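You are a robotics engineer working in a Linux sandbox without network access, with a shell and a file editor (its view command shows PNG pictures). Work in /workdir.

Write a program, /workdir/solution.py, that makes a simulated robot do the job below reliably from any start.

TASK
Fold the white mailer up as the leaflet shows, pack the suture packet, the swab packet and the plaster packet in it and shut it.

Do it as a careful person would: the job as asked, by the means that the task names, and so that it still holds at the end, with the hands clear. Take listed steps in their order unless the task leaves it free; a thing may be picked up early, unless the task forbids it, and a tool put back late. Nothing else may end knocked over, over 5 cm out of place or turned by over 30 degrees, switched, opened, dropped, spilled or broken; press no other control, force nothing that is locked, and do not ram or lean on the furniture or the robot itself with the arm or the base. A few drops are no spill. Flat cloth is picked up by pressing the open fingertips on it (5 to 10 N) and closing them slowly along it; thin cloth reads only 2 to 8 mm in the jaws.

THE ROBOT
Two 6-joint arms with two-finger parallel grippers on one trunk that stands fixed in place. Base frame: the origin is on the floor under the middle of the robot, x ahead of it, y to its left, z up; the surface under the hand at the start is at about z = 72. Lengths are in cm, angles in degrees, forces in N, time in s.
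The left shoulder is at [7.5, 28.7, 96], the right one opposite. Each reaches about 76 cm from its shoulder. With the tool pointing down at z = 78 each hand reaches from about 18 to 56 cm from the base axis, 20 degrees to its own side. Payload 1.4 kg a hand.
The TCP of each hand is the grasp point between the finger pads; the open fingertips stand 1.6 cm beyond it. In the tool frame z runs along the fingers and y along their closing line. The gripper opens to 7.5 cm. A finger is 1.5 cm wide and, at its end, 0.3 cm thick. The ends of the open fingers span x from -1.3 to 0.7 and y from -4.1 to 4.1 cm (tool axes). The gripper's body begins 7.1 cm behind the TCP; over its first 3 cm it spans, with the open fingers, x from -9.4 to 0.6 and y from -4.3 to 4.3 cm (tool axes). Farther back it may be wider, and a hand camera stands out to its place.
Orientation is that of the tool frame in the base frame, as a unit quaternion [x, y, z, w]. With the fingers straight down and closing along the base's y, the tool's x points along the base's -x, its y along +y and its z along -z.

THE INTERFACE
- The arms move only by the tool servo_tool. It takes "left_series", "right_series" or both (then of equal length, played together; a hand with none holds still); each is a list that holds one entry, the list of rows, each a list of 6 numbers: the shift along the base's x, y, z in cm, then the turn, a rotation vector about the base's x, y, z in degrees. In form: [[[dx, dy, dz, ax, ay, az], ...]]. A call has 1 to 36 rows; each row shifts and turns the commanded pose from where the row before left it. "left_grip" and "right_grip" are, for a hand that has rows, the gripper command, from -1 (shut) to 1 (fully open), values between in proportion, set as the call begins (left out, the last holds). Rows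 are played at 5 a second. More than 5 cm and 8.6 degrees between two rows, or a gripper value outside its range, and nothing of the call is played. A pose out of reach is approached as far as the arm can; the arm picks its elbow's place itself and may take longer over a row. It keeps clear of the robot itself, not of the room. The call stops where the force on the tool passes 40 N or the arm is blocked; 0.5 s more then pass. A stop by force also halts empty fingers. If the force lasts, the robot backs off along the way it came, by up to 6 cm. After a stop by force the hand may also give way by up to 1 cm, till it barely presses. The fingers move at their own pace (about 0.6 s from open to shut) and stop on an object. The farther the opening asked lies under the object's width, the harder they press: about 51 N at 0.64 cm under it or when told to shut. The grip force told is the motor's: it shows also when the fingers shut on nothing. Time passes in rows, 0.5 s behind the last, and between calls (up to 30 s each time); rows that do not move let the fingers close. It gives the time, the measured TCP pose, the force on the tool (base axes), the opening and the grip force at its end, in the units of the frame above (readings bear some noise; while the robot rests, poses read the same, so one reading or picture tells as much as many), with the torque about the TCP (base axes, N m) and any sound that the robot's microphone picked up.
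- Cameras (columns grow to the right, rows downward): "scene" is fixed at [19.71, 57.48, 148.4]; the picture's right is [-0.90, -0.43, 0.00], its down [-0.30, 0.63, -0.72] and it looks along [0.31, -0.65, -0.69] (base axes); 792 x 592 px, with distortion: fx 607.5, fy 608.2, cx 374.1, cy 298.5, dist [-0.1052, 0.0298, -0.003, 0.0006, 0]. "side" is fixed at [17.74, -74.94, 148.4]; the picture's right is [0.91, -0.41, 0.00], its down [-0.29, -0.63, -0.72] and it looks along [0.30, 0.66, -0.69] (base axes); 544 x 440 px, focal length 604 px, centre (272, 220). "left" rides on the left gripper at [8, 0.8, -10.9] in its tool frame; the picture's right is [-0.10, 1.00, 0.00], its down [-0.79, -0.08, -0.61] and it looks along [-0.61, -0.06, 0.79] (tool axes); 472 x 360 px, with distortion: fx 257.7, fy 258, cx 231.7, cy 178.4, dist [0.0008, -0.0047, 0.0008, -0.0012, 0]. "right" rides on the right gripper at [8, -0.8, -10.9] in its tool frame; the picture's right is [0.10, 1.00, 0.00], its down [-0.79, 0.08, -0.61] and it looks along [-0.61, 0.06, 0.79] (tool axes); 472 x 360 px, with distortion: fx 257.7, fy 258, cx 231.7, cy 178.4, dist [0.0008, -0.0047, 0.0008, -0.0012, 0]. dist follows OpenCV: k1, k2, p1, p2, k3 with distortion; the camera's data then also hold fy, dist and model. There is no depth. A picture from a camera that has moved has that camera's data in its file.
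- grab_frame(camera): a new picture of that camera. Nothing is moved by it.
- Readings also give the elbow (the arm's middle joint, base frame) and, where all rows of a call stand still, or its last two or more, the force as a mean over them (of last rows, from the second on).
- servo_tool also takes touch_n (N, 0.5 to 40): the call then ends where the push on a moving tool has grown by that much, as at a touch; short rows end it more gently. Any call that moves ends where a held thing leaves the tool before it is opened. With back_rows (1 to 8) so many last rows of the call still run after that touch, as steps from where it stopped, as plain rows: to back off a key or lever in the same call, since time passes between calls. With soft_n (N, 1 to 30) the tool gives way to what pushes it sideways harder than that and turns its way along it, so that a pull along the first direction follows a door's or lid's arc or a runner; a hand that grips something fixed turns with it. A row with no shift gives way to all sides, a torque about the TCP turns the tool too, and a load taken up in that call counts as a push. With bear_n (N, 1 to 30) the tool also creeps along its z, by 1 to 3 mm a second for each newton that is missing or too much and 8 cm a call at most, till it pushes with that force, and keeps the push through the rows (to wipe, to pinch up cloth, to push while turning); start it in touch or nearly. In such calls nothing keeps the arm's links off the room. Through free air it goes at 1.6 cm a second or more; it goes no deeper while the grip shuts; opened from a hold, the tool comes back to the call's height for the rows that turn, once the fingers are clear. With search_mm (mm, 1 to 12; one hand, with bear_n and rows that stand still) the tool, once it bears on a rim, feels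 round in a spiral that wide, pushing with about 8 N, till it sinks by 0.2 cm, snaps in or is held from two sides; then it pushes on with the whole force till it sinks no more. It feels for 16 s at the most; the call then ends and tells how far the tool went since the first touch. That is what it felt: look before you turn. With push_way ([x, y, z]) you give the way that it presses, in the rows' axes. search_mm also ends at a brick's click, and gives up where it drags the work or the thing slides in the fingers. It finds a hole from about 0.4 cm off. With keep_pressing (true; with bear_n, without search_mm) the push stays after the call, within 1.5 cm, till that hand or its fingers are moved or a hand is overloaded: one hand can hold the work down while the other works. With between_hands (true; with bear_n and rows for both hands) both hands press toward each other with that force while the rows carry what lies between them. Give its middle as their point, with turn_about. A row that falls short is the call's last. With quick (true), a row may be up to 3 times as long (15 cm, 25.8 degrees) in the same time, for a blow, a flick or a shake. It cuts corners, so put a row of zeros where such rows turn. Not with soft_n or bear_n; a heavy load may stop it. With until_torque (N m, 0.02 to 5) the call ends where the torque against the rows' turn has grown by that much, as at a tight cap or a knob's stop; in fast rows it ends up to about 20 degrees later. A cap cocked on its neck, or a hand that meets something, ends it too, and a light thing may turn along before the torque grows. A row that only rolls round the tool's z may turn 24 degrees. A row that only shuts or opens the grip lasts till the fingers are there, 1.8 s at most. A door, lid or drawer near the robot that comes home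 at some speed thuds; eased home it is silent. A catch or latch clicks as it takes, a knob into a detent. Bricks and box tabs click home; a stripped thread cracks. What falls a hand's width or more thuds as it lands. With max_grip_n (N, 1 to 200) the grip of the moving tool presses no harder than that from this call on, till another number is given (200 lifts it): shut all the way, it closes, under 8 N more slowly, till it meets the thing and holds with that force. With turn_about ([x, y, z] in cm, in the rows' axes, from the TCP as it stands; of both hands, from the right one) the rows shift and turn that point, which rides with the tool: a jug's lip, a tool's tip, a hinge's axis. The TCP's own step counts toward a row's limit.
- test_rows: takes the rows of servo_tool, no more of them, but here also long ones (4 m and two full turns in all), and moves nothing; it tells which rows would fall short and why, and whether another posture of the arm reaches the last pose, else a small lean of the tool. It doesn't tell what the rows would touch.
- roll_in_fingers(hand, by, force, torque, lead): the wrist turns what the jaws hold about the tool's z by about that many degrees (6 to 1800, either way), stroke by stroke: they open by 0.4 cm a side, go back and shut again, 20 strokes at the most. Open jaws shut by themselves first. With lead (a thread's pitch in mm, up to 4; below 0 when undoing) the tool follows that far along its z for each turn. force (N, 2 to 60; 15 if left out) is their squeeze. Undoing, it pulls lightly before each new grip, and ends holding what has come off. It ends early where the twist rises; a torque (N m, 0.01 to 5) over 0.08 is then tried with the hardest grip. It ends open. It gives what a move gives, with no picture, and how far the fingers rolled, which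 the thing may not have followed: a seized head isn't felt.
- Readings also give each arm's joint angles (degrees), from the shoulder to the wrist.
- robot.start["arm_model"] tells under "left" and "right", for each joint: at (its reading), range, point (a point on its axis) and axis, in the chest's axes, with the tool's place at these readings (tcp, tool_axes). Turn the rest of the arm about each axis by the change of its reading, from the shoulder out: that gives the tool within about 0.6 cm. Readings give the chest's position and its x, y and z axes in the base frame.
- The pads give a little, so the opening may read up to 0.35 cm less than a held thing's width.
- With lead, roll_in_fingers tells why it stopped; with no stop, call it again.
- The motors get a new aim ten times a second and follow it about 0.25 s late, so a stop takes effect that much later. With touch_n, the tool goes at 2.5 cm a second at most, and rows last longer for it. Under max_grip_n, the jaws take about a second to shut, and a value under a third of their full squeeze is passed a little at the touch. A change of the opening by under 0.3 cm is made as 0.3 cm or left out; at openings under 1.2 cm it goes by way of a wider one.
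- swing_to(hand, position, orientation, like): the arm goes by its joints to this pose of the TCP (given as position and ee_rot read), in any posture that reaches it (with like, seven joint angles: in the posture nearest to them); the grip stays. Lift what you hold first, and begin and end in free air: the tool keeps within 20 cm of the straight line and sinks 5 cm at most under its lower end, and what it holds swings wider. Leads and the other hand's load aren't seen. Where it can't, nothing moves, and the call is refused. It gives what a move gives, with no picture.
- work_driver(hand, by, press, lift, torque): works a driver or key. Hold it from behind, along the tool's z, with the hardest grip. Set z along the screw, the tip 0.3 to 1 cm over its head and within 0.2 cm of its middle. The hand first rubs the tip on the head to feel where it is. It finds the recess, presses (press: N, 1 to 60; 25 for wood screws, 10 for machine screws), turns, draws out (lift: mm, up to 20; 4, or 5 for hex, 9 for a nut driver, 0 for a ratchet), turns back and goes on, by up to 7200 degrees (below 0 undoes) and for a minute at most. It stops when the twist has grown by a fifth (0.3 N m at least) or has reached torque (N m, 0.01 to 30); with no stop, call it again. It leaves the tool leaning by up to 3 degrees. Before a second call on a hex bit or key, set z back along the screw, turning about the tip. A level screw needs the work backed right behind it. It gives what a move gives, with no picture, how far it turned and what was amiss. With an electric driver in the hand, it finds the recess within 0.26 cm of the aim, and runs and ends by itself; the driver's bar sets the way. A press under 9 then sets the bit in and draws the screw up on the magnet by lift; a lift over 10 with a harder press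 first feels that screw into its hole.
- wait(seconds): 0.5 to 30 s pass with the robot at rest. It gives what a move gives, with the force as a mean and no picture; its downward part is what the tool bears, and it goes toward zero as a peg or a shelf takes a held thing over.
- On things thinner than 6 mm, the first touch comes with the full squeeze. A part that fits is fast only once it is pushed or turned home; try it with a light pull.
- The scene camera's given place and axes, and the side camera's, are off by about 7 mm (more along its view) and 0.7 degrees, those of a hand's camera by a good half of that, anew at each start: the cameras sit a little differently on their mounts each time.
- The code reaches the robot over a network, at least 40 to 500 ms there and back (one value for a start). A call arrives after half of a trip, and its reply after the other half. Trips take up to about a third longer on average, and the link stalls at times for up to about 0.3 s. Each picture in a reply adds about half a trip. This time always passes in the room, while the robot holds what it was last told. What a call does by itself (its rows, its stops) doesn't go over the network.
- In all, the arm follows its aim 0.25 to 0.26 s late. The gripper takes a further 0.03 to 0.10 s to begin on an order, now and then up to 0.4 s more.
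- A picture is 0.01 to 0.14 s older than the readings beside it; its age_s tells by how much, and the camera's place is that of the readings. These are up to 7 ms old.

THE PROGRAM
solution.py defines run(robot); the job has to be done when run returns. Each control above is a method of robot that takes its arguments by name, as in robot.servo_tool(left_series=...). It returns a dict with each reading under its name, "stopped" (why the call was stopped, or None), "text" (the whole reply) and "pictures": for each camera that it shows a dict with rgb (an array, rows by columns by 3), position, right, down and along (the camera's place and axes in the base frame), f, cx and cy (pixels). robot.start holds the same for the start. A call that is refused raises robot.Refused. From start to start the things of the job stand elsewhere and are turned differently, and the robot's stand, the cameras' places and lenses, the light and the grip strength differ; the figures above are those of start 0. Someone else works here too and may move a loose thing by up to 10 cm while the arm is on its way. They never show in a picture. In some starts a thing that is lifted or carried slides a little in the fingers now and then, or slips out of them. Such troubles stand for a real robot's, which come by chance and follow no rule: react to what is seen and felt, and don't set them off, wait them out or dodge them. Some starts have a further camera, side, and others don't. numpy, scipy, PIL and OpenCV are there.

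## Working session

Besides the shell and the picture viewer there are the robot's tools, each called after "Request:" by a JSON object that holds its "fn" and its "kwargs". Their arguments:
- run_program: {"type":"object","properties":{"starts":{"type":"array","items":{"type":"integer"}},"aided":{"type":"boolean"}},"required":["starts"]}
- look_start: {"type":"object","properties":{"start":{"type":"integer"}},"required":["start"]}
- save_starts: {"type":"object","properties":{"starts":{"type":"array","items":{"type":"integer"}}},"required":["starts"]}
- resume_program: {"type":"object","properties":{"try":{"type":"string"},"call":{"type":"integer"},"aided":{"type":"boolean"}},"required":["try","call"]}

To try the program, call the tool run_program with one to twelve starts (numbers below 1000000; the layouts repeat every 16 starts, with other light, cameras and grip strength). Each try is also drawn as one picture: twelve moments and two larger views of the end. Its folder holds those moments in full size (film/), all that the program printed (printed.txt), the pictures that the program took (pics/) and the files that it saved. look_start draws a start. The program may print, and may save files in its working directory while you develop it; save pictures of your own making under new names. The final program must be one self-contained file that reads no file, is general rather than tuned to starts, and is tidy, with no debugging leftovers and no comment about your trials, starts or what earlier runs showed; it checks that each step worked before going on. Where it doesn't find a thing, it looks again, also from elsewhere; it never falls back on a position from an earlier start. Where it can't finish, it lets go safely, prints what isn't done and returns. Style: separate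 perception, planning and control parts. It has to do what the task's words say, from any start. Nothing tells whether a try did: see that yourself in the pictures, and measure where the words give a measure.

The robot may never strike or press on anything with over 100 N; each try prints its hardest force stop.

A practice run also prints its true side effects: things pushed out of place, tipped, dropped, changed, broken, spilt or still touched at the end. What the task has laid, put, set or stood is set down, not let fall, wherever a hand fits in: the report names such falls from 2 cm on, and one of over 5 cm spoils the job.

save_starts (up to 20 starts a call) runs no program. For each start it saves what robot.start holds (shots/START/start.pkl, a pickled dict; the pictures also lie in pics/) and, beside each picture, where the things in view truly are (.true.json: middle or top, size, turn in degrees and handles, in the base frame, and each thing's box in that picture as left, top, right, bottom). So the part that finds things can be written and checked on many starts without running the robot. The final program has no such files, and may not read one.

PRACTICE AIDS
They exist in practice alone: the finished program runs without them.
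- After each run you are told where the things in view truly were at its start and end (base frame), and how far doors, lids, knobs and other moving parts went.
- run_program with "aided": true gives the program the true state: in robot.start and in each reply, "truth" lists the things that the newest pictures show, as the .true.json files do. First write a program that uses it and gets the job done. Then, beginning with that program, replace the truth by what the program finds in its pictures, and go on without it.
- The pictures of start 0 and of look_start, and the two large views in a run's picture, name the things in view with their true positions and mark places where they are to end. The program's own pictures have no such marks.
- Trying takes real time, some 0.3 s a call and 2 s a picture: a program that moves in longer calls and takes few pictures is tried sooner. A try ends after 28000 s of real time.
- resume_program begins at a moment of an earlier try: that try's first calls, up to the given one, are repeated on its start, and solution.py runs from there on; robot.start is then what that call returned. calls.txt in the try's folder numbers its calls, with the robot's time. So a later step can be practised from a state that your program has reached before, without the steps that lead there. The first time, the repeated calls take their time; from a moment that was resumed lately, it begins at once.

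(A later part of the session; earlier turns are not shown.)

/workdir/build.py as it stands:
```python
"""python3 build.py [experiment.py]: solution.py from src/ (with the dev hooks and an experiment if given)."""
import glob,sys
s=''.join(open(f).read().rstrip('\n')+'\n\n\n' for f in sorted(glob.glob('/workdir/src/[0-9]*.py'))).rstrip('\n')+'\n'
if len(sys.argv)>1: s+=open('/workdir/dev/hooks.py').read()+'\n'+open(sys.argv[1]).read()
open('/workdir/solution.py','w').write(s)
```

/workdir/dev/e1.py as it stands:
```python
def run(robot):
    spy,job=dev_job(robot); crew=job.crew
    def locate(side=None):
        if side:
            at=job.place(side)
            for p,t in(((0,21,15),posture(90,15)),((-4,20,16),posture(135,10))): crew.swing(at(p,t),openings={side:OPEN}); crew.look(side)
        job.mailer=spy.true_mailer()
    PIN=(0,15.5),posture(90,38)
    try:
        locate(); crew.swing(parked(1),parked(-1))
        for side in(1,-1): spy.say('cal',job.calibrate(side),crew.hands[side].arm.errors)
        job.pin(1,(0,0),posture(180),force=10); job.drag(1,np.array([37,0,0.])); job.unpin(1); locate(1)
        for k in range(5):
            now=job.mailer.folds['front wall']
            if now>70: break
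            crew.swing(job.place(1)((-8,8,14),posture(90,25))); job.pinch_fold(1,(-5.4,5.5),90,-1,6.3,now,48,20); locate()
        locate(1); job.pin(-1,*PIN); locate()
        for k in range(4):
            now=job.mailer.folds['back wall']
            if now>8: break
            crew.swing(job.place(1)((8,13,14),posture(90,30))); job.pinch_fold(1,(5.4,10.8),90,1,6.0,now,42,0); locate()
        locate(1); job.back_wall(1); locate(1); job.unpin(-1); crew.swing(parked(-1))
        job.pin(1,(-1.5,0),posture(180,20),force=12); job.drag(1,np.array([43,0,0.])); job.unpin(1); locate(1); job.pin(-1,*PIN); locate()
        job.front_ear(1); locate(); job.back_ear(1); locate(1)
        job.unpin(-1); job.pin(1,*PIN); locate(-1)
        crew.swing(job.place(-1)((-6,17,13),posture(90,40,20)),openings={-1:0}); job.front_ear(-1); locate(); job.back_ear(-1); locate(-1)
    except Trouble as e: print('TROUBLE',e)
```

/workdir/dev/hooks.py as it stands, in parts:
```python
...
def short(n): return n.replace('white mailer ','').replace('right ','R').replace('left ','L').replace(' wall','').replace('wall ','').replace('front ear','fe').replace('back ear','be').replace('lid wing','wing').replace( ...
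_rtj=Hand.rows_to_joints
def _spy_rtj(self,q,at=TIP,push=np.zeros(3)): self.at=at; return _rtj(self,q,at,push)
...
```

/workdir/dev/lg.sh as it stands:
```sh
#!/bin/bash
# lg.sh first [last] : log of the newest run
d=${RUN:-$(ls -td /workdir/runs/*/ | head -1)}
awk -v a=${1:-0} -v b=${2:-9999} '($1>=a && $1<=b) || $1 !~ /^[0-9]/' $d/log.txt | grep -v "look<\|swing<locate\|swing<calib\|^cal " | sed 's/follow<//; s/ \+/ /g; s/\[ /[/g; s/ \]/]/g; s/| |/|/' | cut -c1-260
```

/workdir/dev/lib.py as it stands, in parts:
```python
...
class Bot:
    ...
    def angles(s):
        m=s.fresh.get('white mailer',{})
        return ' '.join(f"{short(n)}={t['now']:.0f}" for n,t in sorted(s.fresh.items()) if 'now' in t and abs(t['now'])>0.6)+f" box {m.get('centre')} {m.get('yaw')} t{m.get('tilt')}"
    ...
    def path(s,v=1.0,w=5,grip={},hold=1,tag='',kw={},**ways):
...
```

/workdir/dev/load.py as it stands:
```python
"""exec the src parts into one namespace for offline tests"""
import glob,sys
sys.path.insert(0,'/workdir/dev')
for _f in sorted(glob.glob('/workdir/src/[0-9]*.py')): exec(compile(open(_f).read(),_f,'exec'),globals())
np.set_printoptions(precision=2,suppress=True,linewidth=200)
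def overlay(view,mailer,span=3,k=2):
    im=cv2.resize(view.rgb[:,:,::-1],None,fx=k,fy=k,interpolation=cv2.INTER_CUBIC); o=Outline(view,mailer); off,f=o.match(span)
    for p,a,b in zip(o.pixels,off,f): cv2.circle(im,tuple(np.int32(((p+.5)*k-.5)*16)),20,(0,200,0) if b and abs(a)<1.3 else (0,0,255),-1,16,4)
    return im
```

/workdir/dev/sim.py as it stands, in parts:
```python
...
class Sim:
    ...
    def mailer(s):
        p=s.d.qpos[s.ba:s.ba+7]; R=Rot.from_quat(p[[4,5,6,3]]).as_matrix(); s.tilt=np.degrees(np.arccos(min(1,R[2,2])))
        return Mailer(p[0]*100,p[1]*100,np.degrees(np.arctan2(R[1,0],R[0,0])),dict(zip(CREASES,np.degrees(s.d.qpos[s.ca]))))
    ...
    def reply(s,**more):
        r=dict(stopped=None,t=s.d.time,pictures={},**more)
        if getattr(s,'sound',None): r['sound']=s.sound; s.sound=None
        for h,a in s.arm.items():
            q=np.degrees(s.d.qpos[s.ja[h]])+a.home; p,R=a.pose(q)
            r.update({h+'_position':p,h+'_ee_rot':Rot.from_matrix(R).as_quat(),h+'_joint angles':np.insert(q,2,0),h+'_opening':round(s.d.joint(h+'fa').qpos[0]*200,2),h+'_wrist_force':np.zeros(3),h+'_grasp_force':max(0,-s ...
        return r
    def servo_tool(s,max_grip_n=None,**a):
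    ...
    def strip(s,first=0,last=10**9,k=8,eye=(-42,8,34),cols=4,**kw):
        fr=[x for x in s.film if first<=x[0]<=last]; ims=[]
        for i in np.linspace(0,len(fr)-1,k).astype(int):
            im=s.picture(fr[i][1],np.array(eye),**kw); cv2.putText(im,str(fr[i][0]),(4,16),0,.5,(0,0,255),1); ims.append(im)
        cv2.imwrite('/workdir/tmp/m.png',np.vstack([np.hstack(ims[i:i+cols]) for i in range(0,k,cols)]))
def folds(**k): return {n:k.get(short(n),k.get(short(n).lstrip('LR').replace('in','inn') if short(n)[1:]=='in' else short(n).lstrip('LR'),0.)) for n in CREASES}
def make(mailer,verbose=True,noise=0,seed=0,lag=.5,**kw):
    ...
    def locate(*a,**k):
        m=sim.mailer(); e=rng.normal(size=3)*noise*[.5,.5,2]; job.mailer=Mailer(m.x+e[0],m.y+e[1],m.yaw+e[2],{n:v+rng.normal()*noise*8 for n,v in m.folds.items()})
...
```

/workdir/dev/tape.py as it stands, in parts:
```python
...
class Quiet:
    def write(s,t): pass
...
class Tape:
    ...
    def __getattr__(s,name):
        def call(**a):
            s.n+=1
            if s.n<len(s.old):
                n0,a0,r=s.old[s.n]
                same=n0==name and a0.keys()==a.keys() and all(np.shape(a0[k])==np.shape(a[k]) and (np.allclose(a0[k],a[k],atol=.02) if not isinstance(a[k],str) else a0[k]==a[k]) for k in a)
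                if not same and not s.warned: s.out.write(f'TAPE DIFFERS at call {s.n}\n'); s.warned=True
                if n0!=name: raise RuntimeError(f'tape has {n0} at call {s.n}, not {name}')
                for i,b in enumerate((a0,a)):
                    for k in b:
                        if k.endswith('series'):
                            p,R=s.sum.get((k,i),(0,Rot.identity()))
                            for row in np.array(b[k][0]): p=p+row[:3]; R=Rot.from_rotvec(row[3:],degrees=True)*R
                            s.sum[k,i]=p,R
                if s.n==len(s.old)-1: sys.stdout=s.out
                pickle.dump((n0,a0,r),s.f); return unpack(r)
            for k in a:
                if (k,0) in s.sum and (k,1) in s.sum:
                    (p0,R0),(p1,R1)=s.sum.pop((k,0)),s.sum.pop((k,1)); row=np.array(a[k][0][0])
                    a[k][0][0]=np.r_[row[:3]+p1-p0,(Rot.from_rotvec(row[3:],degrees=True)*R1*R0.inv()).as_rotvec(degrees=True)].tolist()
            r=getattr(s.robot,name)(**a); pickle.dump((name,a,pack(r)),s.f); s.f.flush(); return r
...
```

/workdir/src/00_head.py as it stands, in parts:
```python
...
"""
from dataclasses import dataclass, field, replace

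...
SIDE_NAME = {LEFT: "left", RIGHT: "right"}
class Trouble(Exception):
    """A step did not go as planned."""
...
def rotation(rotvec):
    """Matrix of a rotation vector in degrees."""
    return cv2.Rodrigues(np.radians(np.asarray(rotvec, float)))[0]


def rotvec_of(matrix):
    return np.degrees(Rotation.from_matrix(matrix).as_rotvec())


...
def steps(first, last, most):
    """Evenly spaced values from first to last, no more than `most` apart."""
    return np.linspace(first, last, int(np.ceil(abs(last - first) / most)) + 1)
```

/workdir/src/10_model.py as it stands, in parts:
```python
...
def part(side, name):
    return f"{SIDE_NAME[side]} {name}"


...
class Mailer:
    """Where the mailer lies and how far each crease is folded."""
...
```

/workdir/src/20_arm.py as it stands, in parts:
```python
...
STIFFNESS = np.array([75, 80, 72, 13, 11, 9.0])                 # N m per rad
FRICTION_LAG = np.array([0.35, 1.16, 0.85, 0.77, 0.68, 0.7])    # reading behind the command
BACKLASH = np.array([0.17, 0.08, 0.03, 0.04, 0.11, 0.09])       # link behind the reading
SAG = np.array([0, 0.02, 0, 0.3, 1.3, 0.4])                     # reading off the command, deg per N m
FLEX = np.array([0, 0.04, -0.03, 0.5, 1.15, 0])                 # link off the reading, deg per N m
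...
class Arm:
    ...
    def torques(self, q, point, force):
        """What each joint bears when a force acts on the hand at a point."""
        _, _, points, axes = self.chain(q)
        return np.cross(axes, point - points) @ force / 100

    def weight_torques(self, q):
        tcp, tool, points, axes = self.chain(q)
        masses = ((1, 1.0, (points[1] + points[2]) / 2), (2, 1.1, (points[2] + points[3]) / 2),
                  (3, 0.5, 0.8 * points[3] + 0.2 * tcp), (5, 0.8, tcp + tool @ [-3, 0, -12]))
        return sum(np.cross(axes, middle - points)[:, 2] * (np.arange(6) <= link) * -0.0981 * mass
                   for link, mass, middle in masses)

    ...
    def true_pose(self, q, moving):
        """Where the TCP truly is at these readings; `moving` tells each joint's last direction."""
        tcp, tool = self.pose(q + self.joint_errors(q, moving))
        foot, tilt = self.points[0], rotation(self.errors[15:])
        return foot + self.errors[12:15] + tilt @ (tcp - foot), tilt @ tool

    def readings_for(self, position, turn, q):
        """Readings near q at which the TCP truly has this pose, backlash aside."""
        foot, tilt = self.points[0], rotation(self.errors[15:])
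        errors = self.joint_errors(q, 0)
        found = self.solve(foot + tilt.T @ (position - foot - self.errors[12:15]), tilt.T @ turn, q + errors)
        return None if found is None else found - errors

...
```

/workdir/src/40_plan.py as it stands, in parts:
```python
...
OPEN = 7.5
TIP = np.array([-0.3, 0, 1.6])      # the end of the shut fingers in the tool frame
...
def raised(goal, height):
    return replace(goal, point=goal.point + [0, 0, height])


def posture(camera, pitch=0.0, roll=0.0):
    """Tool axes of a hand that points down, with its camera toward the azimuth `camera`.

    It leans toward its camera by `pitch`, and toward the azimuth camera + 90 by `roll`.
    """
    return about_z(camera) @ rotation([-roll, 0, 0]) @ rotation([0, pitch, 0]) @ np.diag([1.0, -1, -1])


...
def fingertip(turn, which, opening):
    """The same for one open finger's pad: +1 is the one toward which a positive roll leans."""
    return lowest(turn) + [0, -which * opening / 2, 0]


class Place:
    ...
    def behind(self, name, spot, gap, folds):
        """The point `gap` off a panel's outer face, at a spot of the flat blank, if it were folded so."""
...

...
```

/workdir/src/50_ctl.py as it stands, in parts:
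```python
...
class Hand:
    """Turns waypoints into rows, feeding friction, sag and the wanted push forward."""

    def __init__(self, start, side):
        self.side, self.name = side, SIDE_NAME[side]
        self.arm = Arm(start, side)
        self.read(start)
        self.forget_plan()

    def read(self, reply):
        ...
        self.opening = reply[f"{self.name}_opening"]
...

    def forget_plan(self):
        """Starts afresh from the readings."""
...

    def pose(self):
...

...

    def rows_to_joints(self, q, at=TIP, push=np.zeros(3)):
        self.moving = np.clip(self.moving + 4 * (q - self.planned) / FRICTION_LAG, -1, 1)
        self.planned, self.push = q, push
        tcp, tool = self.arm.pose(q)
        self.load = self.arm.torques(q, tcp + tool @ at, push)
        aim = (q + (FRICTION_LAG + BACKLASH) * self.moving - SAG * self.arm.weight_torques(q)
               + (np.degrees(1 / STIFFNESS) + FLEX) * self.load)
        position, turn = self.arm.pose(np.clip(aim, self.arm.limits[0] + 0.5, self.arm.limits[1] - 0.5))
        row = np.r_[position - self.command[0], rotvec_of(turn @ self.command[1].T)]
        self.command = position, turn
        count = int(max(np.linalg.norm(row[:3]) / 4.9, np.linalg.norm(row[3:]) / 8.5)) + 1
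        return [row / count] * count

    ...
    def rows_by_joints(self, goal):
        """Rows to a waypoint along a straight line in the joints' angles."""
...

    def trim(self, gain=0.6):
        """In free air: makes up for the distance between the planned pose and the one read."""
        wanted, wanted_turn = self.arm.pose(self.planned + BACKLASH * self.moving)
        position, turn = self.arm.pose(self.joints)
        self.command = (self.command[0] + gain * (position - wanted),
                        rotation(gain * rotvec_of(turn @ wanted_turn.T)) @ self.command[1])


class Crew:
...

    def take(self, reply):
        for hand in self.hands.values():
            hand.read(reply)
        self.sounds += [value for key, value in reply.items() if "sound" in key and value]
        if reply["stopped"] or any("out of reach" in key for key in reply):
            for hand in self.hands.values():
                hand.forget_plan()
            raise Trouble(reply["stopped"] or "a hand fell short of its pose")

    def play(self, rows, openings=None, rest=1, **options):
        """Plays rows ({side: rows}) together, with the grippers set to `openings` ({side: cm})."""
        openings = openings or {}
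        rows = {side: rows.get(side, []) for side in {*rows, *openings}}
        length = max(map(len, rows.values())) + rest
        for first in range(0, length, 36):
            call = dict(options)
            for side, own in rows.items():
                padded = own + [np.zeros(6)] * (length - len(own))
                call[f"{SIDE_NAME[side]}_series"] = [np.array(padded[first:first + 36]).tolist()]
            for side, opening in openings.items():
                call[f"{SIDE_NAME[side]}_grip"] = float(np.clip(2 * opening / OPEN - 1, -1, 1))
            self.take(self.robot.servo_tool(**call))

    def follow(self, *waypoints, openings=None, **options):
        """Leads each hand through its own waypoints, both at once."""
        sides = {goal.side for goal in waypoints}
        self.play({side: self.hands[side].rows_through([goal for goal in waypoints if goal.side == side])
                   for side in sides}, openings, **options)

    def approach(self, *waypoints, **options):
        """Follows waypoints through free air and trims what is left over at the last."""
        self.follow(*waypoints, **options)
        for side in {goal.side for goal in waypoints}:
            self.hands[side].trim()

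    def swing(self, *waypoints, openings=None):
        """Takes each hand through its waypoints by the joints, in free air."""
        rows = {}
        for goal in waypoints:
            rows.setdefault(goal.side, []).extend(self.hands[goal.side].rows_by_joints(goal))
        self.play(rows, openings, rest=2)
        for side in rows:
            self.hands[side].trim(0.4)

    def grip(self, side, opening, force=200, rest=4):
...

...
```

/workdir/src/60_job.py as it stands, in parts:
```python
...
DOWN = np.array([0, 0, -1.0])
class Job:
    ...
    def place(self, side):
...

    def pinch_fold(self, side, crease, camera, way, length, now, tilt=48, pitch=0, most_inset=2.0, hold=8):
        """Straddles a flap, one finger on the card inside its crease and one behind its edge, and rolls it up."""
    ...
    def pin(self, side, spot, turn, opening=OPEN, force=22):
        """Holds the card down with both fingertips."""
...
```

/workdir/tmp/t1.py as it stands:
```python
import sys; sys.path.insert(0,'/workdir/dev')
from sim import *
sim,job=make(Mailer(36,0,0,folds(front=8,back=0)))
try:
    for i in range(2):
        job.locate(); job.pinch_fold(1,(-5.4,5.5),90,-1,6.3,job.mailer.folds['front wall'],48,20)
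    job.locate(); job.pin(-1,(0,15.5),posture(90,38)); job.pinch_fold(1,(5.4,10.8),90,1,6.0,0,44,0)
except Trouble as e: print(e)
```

```bash
cd /workdir && python3 - <<'E'
s=open('src/50_ctl.py').read()
s=s.replace('''    """Turns waypoints into rows, feeding friction, sag and the wanted push forward."""''','''    """Turns waypoints into poses to command, feeding friction, sag and the wanted push forward."""''')
a=s.index("    def rows_to_joints"); b=s.index("    def trim(")
s=s[:a]+'''    def command_for(self, q, at=TIP, push=np.zeros(3)):
        self.moving = np.clip(self.moving + 4 * (q - self.planned) / FRICTION_LAG, -1, 1)
        self.planned, self.push = q, push
        tcp, tool = self.arm.pose(q)
        self.load = self.arm.torques(q, tcp + tool @ at, push)
        aim = (q + (FRICTION_LAG + BACKLASH) * self.moving - SAG * self.arm.weight_torques(q)
               + (np.degrees(1 / STIFFNESS) + FLEX) * self.load)
        return self.arm.pose(np.clip(aim, self.arm.limits[0] + 0.5, self.arm.limits[1] - 0.5))

    def joints_for(self, point, turn, at):
        q = self.arm.readings_for(point - turn @ at, turn, self.planned)
        if q is None:
            self.forget_plan()
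            raise Trouble(f"the {self.name} hand can't reach {np.round(point)}")
        return q

    def commands_through(self, waypoints):
        commands = []
        for goal in waypoints:
            tcp, turn = self.arm.true_pose(self.planned, 0)
            point, push = tcp + turn @ goal.at, self.push
            twist = rotvec_of(goal.turn @ turn.T)
            count = int(max(np.linalg.norm(goal.point - point) / goal.pace,
                            np.linalg.norm(twist) / min(7.5, 4 * goal.pace),
                            np.linalg.norm(goal.push - push) / 6)) + 1
            for share in np.arange(1, count + 1) / count:
                q = self.joints_for(point + share * (goal.point - point), rotation(twist * share) @ turn, goal.at)
                commands.append(self.command_for(q, goal.at, push + share * (goal.push - push)))
        return commands

    def commands_by_joints(self, goal):
        """The way to a waypoint along a straight line in the joints' angles."""
        first, last = self.planned, self.joints_for(goal.point, goal.turn, goal.at)
        count = int((np.abs(last - first) / [4, 4, 5, 6, 6, 8]).max()) + 1
        return [self.command_for(first + share * (last - first)) for share in np.arange(1, count + 1) / count]

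    def step_to(self, command):
        step = np.r_[command[0] - self.command[0], rotvec_of(command[1] @ self.command[1].T)]
        self.command = command
        return step

'''+s[b:]
a=s.index("    def take("); b=s.index("    def approach(")
s=s[:a]+'''    def take(self, reply):
        """Notes a reply. Tells the row in which a call ended because something slipped from the fingers."""
        for hand in self.hands.values():
            hand.read(reply)
        self.sounds += [value for key, value in reply.items() if "sound" in key and value]
        stopped = reply["stopped"] or ""
        slipped = re.search(r"row (\\d+).*left the tool", stopped)
        if not slipped and (stopped or any("out of reach" in key for key in reply)):
            for hand in self.hands.values():
                hand.forget_plan()
            raise Trouble(stopped or "a hand fell short of its pose")
        return int(slipped[1]) if slipped else None

    def play(self, commands, openings=None, rest=1, **options):
        """Plays commands ({side: poses}) together, with the grippers set to `openings` ({side: cm})."""
        openings = openings or {}
        hands = [self.hands[side] for side in {*commands, *openings}]
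        own = [commands.get(hand.side) or [hand.command] for hand in hands]
        queue = [[poses[min(index, len(poses) - 1)] for poses in own] for index in range(max(map(len, own)) + rest)]
        for side, opening in openings.items():
            options[f"{SIDE_NAME[side]}_grip"] = float(np.clip(2 * opening / OPEN - 1, -1, 1))
        while queue:
            rows, taken = [], []
            while queue and len(rows) < 30:
                step = np.array([hand.step_to(pose) for hand, pose in zip(hands, queue[0])])
                parts = int((np.linalg.norm(step.reshape(-1, 2, 3), axis=2) / [4.9, 8.5]).max()) + 1
                rows += [step / parts] * parts
                taken += [None] * (parts - 1) + [queue.pop(0)]
            series = {f"{hand.name}_series": [np.array(rows)[:, index].tolist()] for index, hand in enumerate(hands)}
            slipped_in = self.take(self.robot.servo_tool(**series, **options))
            if slipped_in:
                queue[:0] = filter(None, taken[slipped_in - 1:])
                for hand in hands:
                    hand.command = hand.read_pose

    def follow(self, *waypoints, openings=None, **options):
        """Leads each hand through its own waypoints, both at once."""
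        sides = {goal.side for goal in waypoints}
        self.play({side: self.hands[side].commands_through([goal for goal in waypoints if goal.side == side])
                   for side in sides}, openings, **options)

'''+s[b:]
s=s.replace('''        rows = {}
        for goal in waypoints:
            rows.setdefault(goal.side, []).extend(self.hands[goal.side].rows_by_joints(goal))
        self.play(rows, openings, rest=2)
        for side in rows:''','''        commands = {}
        for goal in waypoints:
            commands.setdefault(goal.side, []).extend(self.hands[goal.side].commands_by_joints(goal))
        self.play(commands, openings, rest=2)
        for side in commands:''')
open('src/50_ctl.py','w').write(s)
s=open('src/00_head.py').read()
s=s.replace("from dataclasses","import re\nfrom dataclasses")
open('src/00_head.py','w').write(s)
s=open('dev/hooks.py').read().replace('rows_to_joints','command_for')
open('dev/hooks.py','w').write(s)
s=open('dev/sim.py').read().replace("        take(r)\n","        return take(r)\n")
open('dev/sim.py','w').write(s)
s=open('dev/tape.py').read()
s=s.replace("                if s.n==len(s.old)-1: sys.stdout=s.out","                if r.get('stopped'): s.sum={k:v for k,v in s.sum.items() if k[0] not in a}\n                if s.n==len(s.old)-1: sys.stdout=s.out")
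open('dev/tape.py','w').write(s)
E
python3 tmp/t1.py | cut -c1-200 | sed -n 14,24p
```

```text
19 t39 box 37.0 0.1 0.7 | front=119 | l.fa0>floor:16.6 l.fb1>front:4.1 l.fb2>front:1.3 
20 t39 box 37.0 0.1 0.7 | front=128 | l.fa0>floor:15.2 l.fb2>front:3.0 l.fb1>front:0.7 
21 t40 box 37.0 0.1 0.7 | front=137 | l.fa0>floor:15.7 l.fb2>front:3.1 l.fb1>front:0.7 
22 t41 box 37.0 0.1 0.7 | front=139 | l.fa1>front:3.0 l.fa2>front:4.9 l.fb0>front:10.2 l.fb1>front:7.4 l.fb2>front:3.4 
23 t42 box 37.0 0.1 0.7 |  | l.fa1>front:3.0 l.fa2>front:5.0 l.fb0>front:10.2 l.fb1>front:7.4 l.fb2>front:3.3 
24 t50 box 37.1 0.1 0.7 |  | l.fa1>front:1.3 l.fa2>front:5.1 l.fb0>front:9.5 l.fb1>front:7.0 l.fb2>front:3.3 
25 t51 box 37.1 0.1 0.7 | front=117 | l.fa0>floor:9.4 l.fb1>front:4.0 l.fb2>front:0.7 
26 t52 box 37.1 0.1 0.7 | front=92 | l.fa0>floor:3.6 l.fb1>front:3.2 
27 t54 box 37.2 0.1 0.5 | front=78 | l.fa0>floor:2.1 
31 t65 box 37.4 0.1 0.3 |  | r.fa0>Rout:11.9 r.fb0>Rout:13.8 
32 t68 box 37.4 0.2 0.3 |  | r.fa0>Rout:13.5 r.fb0>Rout:14.0 
```

```bash
cd /workdir && python3 build.py dev/e1.py
```

```text
(no output)
```

Request:
{"fn": "run_program", "kwargs": {"starts": [3], "aided": true}}

```text
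start 3: the program ran to its end; ended at 467 s after 152 calls; force stops 0; side effects: kit box left roll is still touched; picture: runs/030_start3/film.png
truly, at the start (base frame, cm): white mailer middle [35.3, 5.6, 72.1], turned -92.0 degrees; suture packet middle [37.5, 37.2, 72.8], turned 17.0 degrees; white mailer inside top [35.7, 5.6, 72.3], turned -92.0 degrees; swab packet middle [58.9, 28.5, 72.8], turned -123.0 degrees; plaster packet middle [42.7, -40.2, 72.8], turned -45.0 degrees; suture hank middle [33.8, 58.1, 75.7], turned -90.0 degrees; suture hank middle [33.8, 55.1, 75.7], turned -90.0 degrees; suture hank middle [33.8, 61.1, 75.7], turned -90.0 degrees; suture hank middle [33.8, 52.1, 75.7], turned -90.0 degrees; suture hank middle [33.8, 49.1, 75.7], turned -90.0 degrees; suture hank middle [33.8, 46.1, 75.7], turned -90.0 degrees; hank block middle [33.8, 53.5, 73.4], turned -90.0 degrees; white mailer right front ear middle [26.6, -5.5, 72.1], turned to -0.0 degrees (shut 90.0, open 0.0); domed lid middle [48.3, 55.0, 75.5], turned -90.0 degrees; white mailer right outer wall middle [34.9, -6.9, 72.1], turned to -0.0 degrees (shut 90.0, open 0.0); white mailer right wall top middle [34.8, -10.4, 72.1], turned to 0.0 degrees (shut 90.0, open 0.0)
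truly, at the end (base frame, cm): white mailer middle [41.0, 1.1, 72.2], turned -96.0 degrees; suture packet middle [37.5, 37.2, 72.8], turned 17.0 degrees; white mailer inside top [41.4, 1.0, 72.3], turned -96.0 degrees; swab packet middle [58.9, 28.5, 72.8], turned -123.0 degrees; plaster packet middle [42.7, -40.2, 72.8], turned -45.0 degrees; white mailer left wall top middle [42.5, 17.0, 72.1], turned to 0.0 degrees (shut 90.0, open 0.0); white mailer left inner wall middle [42.8, 20.4, 72.2], turned to 0.6 degrees (shut 90.0, open 0.0); white mailer left outer wall middle [42.2, 13.5, 72.1], turned to -0.0 degrees (shut 90.0, open 0.0); white mailer left front ear middle [37.8, 10.8, 75.7], turned to 80.9 degrees (shut 90.0, open 0.0); white mailer left back ear middle [46.2, 9.9, 75.8], turned to 83.7 degrees (shut 90.0, open 0.0); white mailer left lid wing middle [50.7, 10.7, 83.2], turned to -0.3 degrees (shut 90.0, open 0.0); white mailer front wall middle [34.6, 1.7, 75.1], turned to 72.5 degrees (shut 90.0, open 0.0); white mailer back wall middle [47.5, 0.4, 75.1], turned to 68.0 degrees (shut 90.0, open 0.0); white mailer right front ear middle [36.1, -7.5, 75.7], turned to 89.1 degrees (shut 90.0, open 0.0); white mailer right lid wing middle [49.2, -10.2, 83.1], turned to -12.6 degrees (shut 90.0, open 0.0); white mailer right inner wall middle [39.1, -18.2, 72.2], turned to -0.0 degrees (shut 90.0, open 0.0)
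truly, parts that move: white mailer right front ear turns from 90 (shut) to 0 (open) degrees: -0 at the start, -2.5 to 151.8 on the way, 89.1 at the end; white mailer right outer wall turns from 90 (shut) to 0 (open) degrees: -0 at the start, -1 to 2.5 on the way, 0 at the end; white mailer right wall top turns from 90 (shut) to 0 (open) degrees: 0 at the start, 0 to 3 on the way, 0.2 at the end; white mailer left inner wall turns from 90 (shut) to 0 (open) degrees: 0 at the start, 0 to 0.7 on the way, 0.6 at the end; white mailer left wall top turns from 90 (shut) to 0 (open) degrees: 0 at the start, 0 to 0.8 on the way, 0 at the end; white mailer left front ear turns from 90 (shut) to 0 (open) degrees: -0 at the start, -2.5 to 144.4 on the way, 80.9 at the end; white mailer left outer wall turns from 90 (shut) to 0 (open) degrees: -0 at the start, -0 to 0.2 on the way, -0 at the end; white mailer right inner wall turns from 90 (shut) to 0 (open) degrees: 0 at the start, 0 to 0 on the way, -0 at the end
```

```bash
cd /workdir && dev/lg.sh 41 | grep -v "swing<\|approach\|unpin" | sed 's/pinch_fold/pf/' | grep "=\|stopped\|drag" | cut -c1-150
```

```text
46 t119 pf box 36.5 0.8 1 | front=58 | l [-5.7 6.1 0.7] F[5 2 -15] op5.8 g14
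47 t120 pf box 36.5 0.8 1 | front=26 | l [-5.5 6.2 0.5] F[-5 1 -2] op7.5
55 t141 pf box 36.9 0.9 0 | front=31 | l [-4.5 6. 0.1] F[0 2 -20] op6.4 g7
56 t143 pf box 36.9 0.9 0 | front=46 | l [-4.7 6. 0.2] F[2 2 -23] op5.8 g9
57 t145 pf box 36.9 0.9 0 | front=60 | l [-5.2 6.1 0.2] F[2 1 -21] op5.0 g8
58 t146 pf box 36.9 0.9 0 | front=77 | l [-5.3 6.1 0.3] F[3 1 -19] op4.2
59 t148 pf box 36.9 0.9 0 | front=92 | l [-5.3 6.1 0.5] F[5 1 -17] op3.3
60 t150 pf box 36.9 0.9 0 | front=109 | l [-5.3 6. 0.6] F[4 2 -17] op2.4
61 t151 pf box 37.1 1.0 0 | front=125 | l [-5.3 5.9 0.7] F[6 1 -16] op1.4
62 t152 pf box 37.1 1.0 0 | front=133 | l [-5.2 5.9 0.7] F[7 -1 -15] op0.5 g3
63 t154 pf box 37.1 1.0 0 | front=136 Lfe=-2 Rfe=-2 | l [-5.2 5.9 0.8] F[7 0 -19] op0.3 g12
67 t167 pf box 37.2 1.1 0 | front=113 | l [-5.2 6. 0.5] F[-4 2 -4] op2.3
68 t168 pf box 37.2 1.1 0 | front=84 | l [-5.2 6. 0.4] F[-4 2 -2] op4.3
69 t170 pf box 37.4 1.2 0 | front=80 | l [-4.8 6. 0.4] F[-3 2 0] op6.3
83 t207 pf box 37.6 1.3 0 | back=43 Lbe=12 | l [5.4 10.7 0.2] F[-5 -1 -12] op5.5 g15
84 t208 pf box 37.6 1.3 0 | back=10 Lbe=-0 | l [5.3 10.4 0.3] F[-1 0 0] op7.5
93 t231 back_wall box 37.6 1.2 -1 T4 | back=20 Rout=2 | l [22.3 7.2 6.1] F[-5 -1 2] op0.0
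94 t238 back_wall box 37.6 1.3 0 T5 | back=91 lid=11 Rtop=3 Rwing=-31 | l [4.3 6.4 17.8] F[2 -1 -1] op0.0
95 t242 back_wall box 37.6 1.3 0 | lid=25 Rbe=-4 Rout=-0 Rtop=0 Rwing=-17 | l [-8.8 6. 7.5] F[-2 -3 -7] op0.0
97 t259 back_wall box 37.6 1.3 0 | back=135 lid=18 | l [9.6 17. 17.5] F[6 1 0] op0.0
107 t288 drag box 40.9 1.1 -6 | back=75 | l [-0.3 -1.2 0.3] F[5 -3 -5] op7.5
117 t319 front_ear box 40.9 1.1 -6 | front=78 Lfe=104 | l [-1.6 8.1 3.] F[3 -2 -1] op0.0
118 t321 front_ear box 40.9 1.1 -6 | front=72 Lfe=144 | l [-3.2 5.3 2.9] F[2 -2 -1] op0.0
120 t338 front_ear box 40.9 1.1 -6 | Lfe=86 | l [-2.1 18.9 10.] F[0 0 3] op0.0
122 t350 back_ear box 40.9 1.1 -6 | Lbe=96 | l [1.4 8.8 2.8] F[-2 -1 3] op0.0
123 t354 back_ear box 40.9 1.1 -6 | back=70 Lbe=141 | l [3.5 5.9 2.7] F[1 -1 3] op0.0
125 t371 back_ear box 40.9 1.1 -6 | Lfe=81 Lbe=84 | l [0. 18.9 9.9] F[0 0 3] op0.0
140 t408 front_ear box 40.9 1.1 -6 | front=78 Rfe=101 | r [-1.7 8.6 3.4] F[3 -2 -1] op0.0
141 t410 front_ear box 40.9 1.1 -6 | front=73 Rfe=151 | r [-3.6 5.2 3.] F[3 -3 -1] op0.0
143 t427 front_ear box 40.9 1.1 -6 | Rfe=91 | r [-1.9 18.9 10.] F[1 0 2] op0.0
145 t440 back_ear box 40.9 1.1 -6 | Rbe=99 | r [2. 8.9 3.3] F[-2 -1 3] op0.0
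146 t443 back_ear box 40.9 1.1 -6 | Rbe=144 | r [3.8 5.8 3.] F[1 -2 0] op0.0
148 t460 back_ear box 41.0 1.1 -6 | Rbe=86 | r [0. 19. 10.1] F[-3 2 2] op0.0
```

View /workdir/runs/030_start3/film.png

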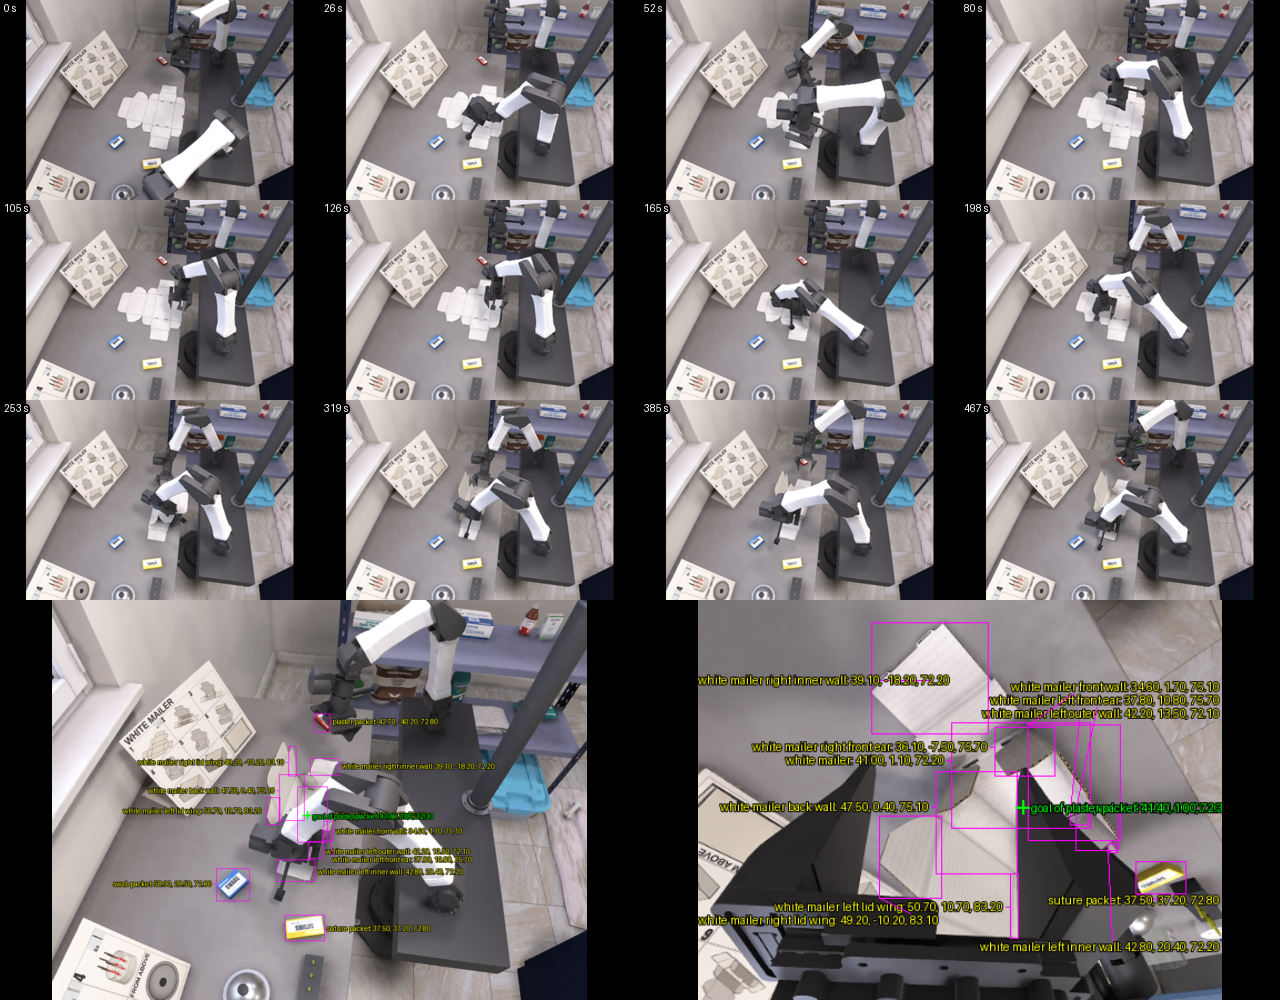

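```bash
cd /workdir
sed -n 1,62p dev/geo.py | cut -c1-260
```

```text
from kin import *
import cv2
from scipy.spatial import ConvexHull
def boxv(x,y,z): return np.array([[a,b,c] for a in x for b in y for c in z],float)
def cyl(a,b,r,n=12):
    a=np.array(a,float);b=np.array(b,float);d=unit(b-a);u=unit(np.cross(d,[.3,.5,.8]));v=np.cross(d,u)
    ring=np.array([r*(u*np.cos(t)+v*np.sin(t)) for t in np.arange(n)*2*np.pi/n]); return np.vstack([a+ring,b+ring])
def finger(sg,op):
    lev=[(1.6,-.85,.25,.24),(0,-2.2,.3,.6),(-2.7,-4.5,.45,1.5),(-5.2,-9.2,.6,2.35),(-7.1,-9.4,.6,2.35)]
    out=[]
    for a,b in zip(lev[:-1],lev[1:]):
        out.append(np.vstack([boxv(l[1:3],[sg*op/2,sg*(op/2+l[3])],[l[0]]) for l in (a,b)]))
    return out
def hand_parts(side,op):
    cy=.8 if side=='left' else -.8
    P={}
    for sg,n in((1,'fa'),(-1,'fb')):
        for i,v in enumerate(finger(sg,op)): P[f'{n}{i}']=v
    P['plate']=boxv([-9.4,.6],[-4.3,4.3],[-7.1,-8.6])
    P['motor']=cyl([-4.4,0,-8.6],[-4.4,0,-19.2],2.9)
    P['crank']=boxv([-9.2,-7],[-1.8,1.8],[-8.6,-12.3])
    P['bar']=boxv([-2,8.5],[cy-.6,cy+.6],[-11.5,-12.7])
    a=np.array([-.61,0,.79]);d=np.array([-.79,0,-.61])
    P['cam']=np.array([[8,cy,-10.9]+a*i+d*j+np.array([0,k,0]) for i in(0,-2.4) for j in(-1.3,1.3) for k in(-1.3,1.3)])
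    return P
def arm_parts(kin,side,q,op):
    p,R,P,A=kin.chain(q); out={k:v@R.T+p for k,v in hand_parts(side,op).items()}
    y=A[3]; zt=np.cross(A[4],y); zt*=np.sign(zt@R[:,2]); x=np.cross(y,zt); x*=np.sign(x@(P[4]-P[3]))
    j5=P[3]+7.4*zt
    out['j5']=cyl(j5+x*3.2,j5+x*9.2,2.9)
    out['l4']=np.array([P[3]+x*i+y*j+zt*k for i,k in((0,-2),(7.5,1),(7.5,5),(0,2.5)) for j in(-3,3)])
    out['j4']=cyl(P[3]-3.3*y,P[3]+3.3*y,3.0)
    f=unit(P[3]-P[2]); n=np.cross(f,y); n*=np.sign(n[2]+1e-6) 
    ff=unit(24.5*f-6*n); nn=unit(6*f+24.5*n)
    out['fore']=cyl(P[2]+6*nn,P[3],3.0); out['elbow']=np.vstack([cyl(P[2]-4.5*y,P[2]+4.5*y,3.5),cyl(P[2]+6*nn+2*ff-4.5*y,P[2]+6*nn+2*ff+4.5*y,3)])
    out['upper']=cyl(P[1],P[2],3.0)
    return out
BEAM=boxv([-7,16],[-43,43],[79.5,87])
def draw(pic,parts,im=None,wire=False,M=None,c=None):
    "parts: list of (verts,colour)"
    im=pic['rgb'][:,:,::-1].copy() if im is None else im
    c0=np.array(pic['position']) if c is None else c
    if wire:
        for v,col in parts:
            if ((v-c0)@np.array(pic['along'])).min()<1: continue
            cv2.polylines(im,[cv2.convexHull(np.int32(project(pic,v,M,c)*16))],True,col,1,16,4)
        return im
    H,W=im.shape[:2]; Z=np.zeros((H,W),np.float32); pic=dict(pic,dist=np.zeros(5))
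    for v,col in parts:
        d=(v-c0)@np.array(pic['along'])
        if d.min()<1: continue
        px=project(pic,v); h=ConvexHull(v,qhull_options='QJ')
        for t,eq in zip(h.simplices,h.equations):
            if eq[:3]@c0+eq[3]<0: continue
            a=px[t]; x0,y0=np.maximum(np.floor(a.min(0)).astype(int),0); x1,y1=np.minimum(np.ceil(a.max(0)).astype(int)+1,[W,H])
            A=np.c_[a,np.ones(3)]
            if x1<=x0 or y1<=y0 or abs(np.linalg.det(A))<.5: continue
            m=np.zeros((y1-y0,x1-x0),np.uint8); cv2.fillConvexPoly(m,np.int32((a-[x0,y0])*16),1,8,4)
            k=np.linalg.solve(A,1/d[t]); z=np.clip(k[0]*np.arange(x0,x1)[None]+k[1]*np.arange(y0,y1)[:,None]+k[2],(1/d[t]).min(),(1/d[t]).max())
            m=(m>0)&(z>Z[y0:y1,x0:x1]); Z[y0:y1,x0:x1][m]=z[m]
            im[y0:y1,x0:x1][m]=np.array(col)*(.62+.38*eq[:3]@unit([-.35,.45,.82]))
    return im
```

```bash
cd /workdir && cat >> src/60_job.py <<'E'

    def side_wall(self, side, pitch=18):
        crew, at, hand = self.crew, self.place(side), self.crew.hands[side]
        outer, top, inner = (part(side, name) for name in ("outer wall", "wall top", "inner wall"))
        now, bent = self.mailer.folds[outer], self.mailer.folds[top] + self.mailer.folds[inner]

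        def pushing(rise, bend, lever, gap, lean, opening=0):
            turn = posture(180, pitch, -lean)
            point = at.behind(inner, (0, 16.3 + lever), gap, {outer: rise, top: bend / 3, inner: 2 * bend / 3})
            return at(np.maximum(point, [-np.inf, -np.inf, 0.9]), turn, at=fingertip(turn, 1, opening))

        def astride(v, z, force=0):
            return at((0, v, z), posture(180, pitch), 0.7, force * DOWN)

        first = pushing(now, bent, 8.5, 2.2, 55)
        crew.swing(raised(first, 6), openings={side: 0})
        crew.approach(raised(first, 1.5))
        crew.follow(first, pushing(now, bent, 5, 1.5, 55), *(pushing(rise, bent + 10, 4.5, 0.4, 55 - rise / 5)
                                                            for rise in steps(now + 5, 70, 10)))
        crew.follow(pushing(70, bent + 15, 4.5, 0.4, 40, 3.5), openings={side: 3.5})
        crew.follow(pushing(75, bent + 20, 4.5, 0.4, 35, 7), openings={side: 7})
        crew.follow(pushing(90, 50, 4.5, 0.2, 25, 7), pushing(92, 70, 4.5, 0.1, 18, 7), pushing(90, 95, 4.5, 0, 12, 7))
        crew.follow(pushing(88, 118, 4.5, 0, 6, 5.8), openings={side: 5.8})
        crew.follow(astride(7.5, 3.2), openings={side: 5})
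        crew.follow(astride(8.1, 2.6), openings={side: 3.5})
        crew.follow(astride(8.6, 2.4), openings={side: 2.2})
        crew.follow(astride(9, 2.4), openings={side: 0}, max_grip_n=20, rest=3)
        crew.follow(astride(9, 2.0, 10), rest=3)
        crew.follow(astride(9, 2.4))
        crew.grip(side, 3.5)
        crew.follow(astride(9, 10))
E
cat > tmp/t1.py <<'E'
import sys; sys.path.insert(0,'/workdir/dev')
from sim import *
sim,job=make(Mailer(41,0,0,folds(front=72,back=72,fe=82,be=83,lid=10)),mu=.6)
try:
    for i in range(1):
        job.locate(); m=job.mailer; job.crew.swing(job.place(1)((0,19,14),posture(180,15))); job.pinch_fold(1,(-1,16.3),180,1,6.2,m.folds['left inner wall']+8,32,10,most_inset=.5)
    job.locate(); n=sim.n; job.pin(-1,(0,5),posture(90,20),opening=3,force=15); job.side_wall(1)
except Trouble as e: print(e)
sim.strip(n+5,k=12,eye=(-40,22,22),at=(0,7,6))
E
python3 tmp/t1.py | cut -c1-220
```

```text
1 t2 box 41.0 0.0 -0.0 | back=69 |  
4 t11 box 41.0 -0.0 -0.0 |  | l.fb0>Lout:19.2 l.fb0>Ltop:9.1 
5 t12 box 41.0 -0.0 0.0 |  | l.fa0>Lin:9.8 l.fb0>Lout:15.6 l.fb0>Ltop:23.0 
6 t15 box 40.9 0.7 -0.2 | Lfe=101 Ltop=-4 Lin=4 | l.fa0>Lin:14.4 l.fb0>Ltop:27.5 l.fb0>Lin:19.3 l.plate>Lfe:0.5 
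7 t23 box 40.9 0.7 -0.2 |  | l.plate>Lfe:0.5 l.fb0>Lin:9.6 
8 t24 box 41.1 0.0 0.1 | Lfe=86 | l.fb0>Lin:8.2 l.plate>Lfe:0.1 
9 t25 box 41.2 -0.2 0.3 | Lfe=82 Ltop=-0 Lin=13 | l.fb0>Lin:2.5 l.fb0>Ltop:2.7 
10 t26 box 41.3 -0.7 0.7 |  | l.fb0>Ltop:2.6 
14 t37 box 41.3 -0.7 0.8 |  | r.fa0>floor:8.3 r.fb0>floor:10.9 
15 t40 box 41.3 -0.7 0.8 |  | r.fa0>floor:9.1 r.fb0>floor:11.0 
16 t42 box 41.3 -0.7 0.8 |  | r.fa0>floor:9.4 r.fb0>floor:10.4 
17 t47 box 41.3 -0.7 0.8 | Lout=66 Ltop=5 Lin=22 | r.fa0>floor:10.3 r.fb0>floor:10.1 l.fb0>Lin:0.8 l.fb1>Lin:0.6 
18 t48 box 41.3 -0.7 0.8 |  | l.fb0>Lin:0.9 r.fa0>floor:10.5 r.fb0>floor:9.2 
19 t49 box 41.3 -0.7 0.8 | Lout=74 Lin=25 | l.fb0>Lin:1.0 r.fa0>floor:10.6 r.fb0>floor:9.1 
20 t52 box 41.3 -0.7 0.8 | Lfe=100 Lbe=101 Lout=92 Ltop=49 Lin=37 | l.fb0>Lin:1.8 r.fa0>floor:11.1 r.fb0>floor:8.9 
21 t53 box 41.3 -0.7 0.8 | Lfe=96 Lbe=96 Ltop=52 Lin=56 | l.fb0>Lin:2.3 r.fa0>floor:11.2 r.fb0>floor:8.5 
22 t54 box 41.3 -0.7 0.8 | Lfe=91 Lbe=91 Lout=89 Ltop=42 Lin=85 | l.fb0>Lin:2.9 r.fa0>floor:11.3 r.fb0>floor:8.3 l.fa0>Lout:1.7 l.fa1>Lout:0.6 GUARD 2.4 j5 l4 
23 t55 box 41.3 -0.7 0.7 | Ltop=31 Lin=105 | l.fa0>Lout:14.9 l.fa1>Lout:7.3 l.fb0>Lin:17.7 r.fa0>floor:11.8 r.fb0>floor:7.6 
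24 t56 box 41.3 -0.7 0.7 | Lfe=89 Ltop=29 Lin=112 | l.fa0>Lout:37.4 l.fa1>Lout:13.5 l.fb0>Lin:42.3 r.fa0>floor:12.1 r.fb0>floor:7.9 
25 t58 box 41.3 -0.7 0.7 | Lbe=89 Lin=110 | l.fa0>Lout:21.7 l.fb0>Lin:24.6 r.fa0>floor:12.6 r.fb0>floor:8.0 
26 t59 box 41.3 -0.7 0.7 |  | l.fa0>Lout:21.3 l.fb0>Lin:25.7 r.fa0>floor:12.6 r.fb0>floor:6.9 
27 t60 box 41.3 -0.7 0.7 |  | l.fa0>Lout:21.9 l.fb0>Lin:25.6 r.fa0>floor:13.5 r.fb0>floor:7.7 
28 t62 box 41.3 -0.7 0.7 | Ltop=34 Lin=100 | l.fa0>Lout:43.0 l.fb0>Lin:45.3 r.fa0>floor:13.4 r.fb0>floor:7.5 
29 t65 box 41.3 -0.7 0.7 | Lfe=82 Lbe=83 Lout=49 Ltop=26 Lin=60 | l.fa0>Lout:1.9 l.fb0>Lin:3.8 r.fa0>floor:12.9 r.fb0>floor:7.1 l.fa0>Ltop:0.8 
```

```bash
cd /workdir && sed -i 's/n=sim.n; job.pin/n=sim.n; sim.all=True; job.pin/' tmp/t1.py && python3 tmp/t1.py | cut -c1-320 | sed 's/r\.f[ab]0>floor:[0-9.]* //g' | tail -11
```

```text
19 t49 box 41.3 -0.7 0.8 | Lout=74 Lin=25 | l.fb0>Lin:1.0 
20 t52 box 41.3 -0.7 0.8 | Lfe=100 Lbe=101 Lout=92 Ltop=49 Lin=37 | l.fb0>Lin:1.8 Lfe>Lout:2.1 Lbe>Lout:0.9 Lfe>Ltop:1.1 Lbe>Ltop:1.1 
21 t53 box 41.3 -0.7 0.8 | Lfe=96 Lbe=96 Ltop=52 Lin=56 | l.fb0>Lin:2.3 Lfe>Ltop:1.0 Lbe>Ltop:1.4 Lbe>Lin:4.7 
22 t54 box 41.3 -0.7 0.8 | Lfe=91 Lbe=91 Lout=89 Ltop=42 Lin=85 | l.fb0>Lin:2.9 Lfe>Ltop:1.1 Lbe>Ltop:12.1 Lbe>Lin:16.8 l.fa0>Lout:1.7 Lfe>Lin:1.0 l.fa1>Lout:0.6 GUARD 2.4 j5 l4 
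23 t55 box 41.3 -0.7 0.7 | Ltop=31 Lin=105 | l.fa0>Lout:14.9 l.fa1>Lout:7.3 l.fb0>Lin:17.7 Lfe>Ltop:6.6 Lfe>Lin:7.0 Lbe>Ltop:139.5 Lbe>Lin:153.7 
24 t56 box 41.3 -0.7 0.7 | Lfe=89 Ltop=29 Lin=112 | l.fa0>Lout:37.4 l.fa1>Lout:13.5 l.fb0>Lin:42.3 Lfe>Lout:7.1 Lfe>Ltop:60.9 Lfe>Lin:85.3 Lbe>Lout:1.3 Lbe>Ltop:255.6 Lbe>Lin:291.3 
25 t58 box 41.3 -0.7 0.7 | Lbe=89 Lin=110 | l.fa0>Lout:21.7 l.fb0>Lin:24.6 Lfe>Lout:1.4 Lfe>Ltop:9.9 Lfe>Lin:13.5 Lbe>Lout:2.9 Lbe>Ltop:171.3 Lbe>Lin:212.2 
26 t59 box 41.3 -0.7 0.7 |  | l.fa0>Lout:21.3 l.fb0>Lin:25.7 Lfe>Lout:1.3 Lfe>Ltop:9.5 Lfe>Lin:14.4 Lbe>Lout:2.9 Lbe>Ltop:178.7 Lbe>Lin:219.2 
27 t60 box 41.3 -0.7 0.7 |  | l.fa0>Lout:21.9 l.fb0>Lin:25.6 Lfe>Lout:1.5 Lfe>Ltop:9.3 Lfe>Lin:14.3 Lbe>Lout:3.0 Lbe>Ltop:178.4 Lbe>Lin:219.0 
28 t62 box 41.3 -0.7 0.7 | Ltop=34 Lin=100 | l.fa0>Lout:43.0 l.fb0>Lin:45.3 Lfe>Lout:6.8 Lfe>Ltop:69.4 Lfe>Lin:92.4 Lbe>Ltop:268.0 Lbe>Lin:301.2 Lbe>Lout:1.5 
29 t65 box 41.3 -0.7 0.7 | Lfe=82 Lbe=83 Lout=49 Ltop=26 Lin=60 | l.fa0>Lout:1.9 l.fb0>Lin:3.8 Lfe>Lout:0.5 Lfe>Ltop:1.0 Lfe>Lin:1.7 Lbe>Lout:2.1 Lbe>Ltop:16.2 Lbe>Lin:23.2 l.fa0>Ltop:0.8 
```

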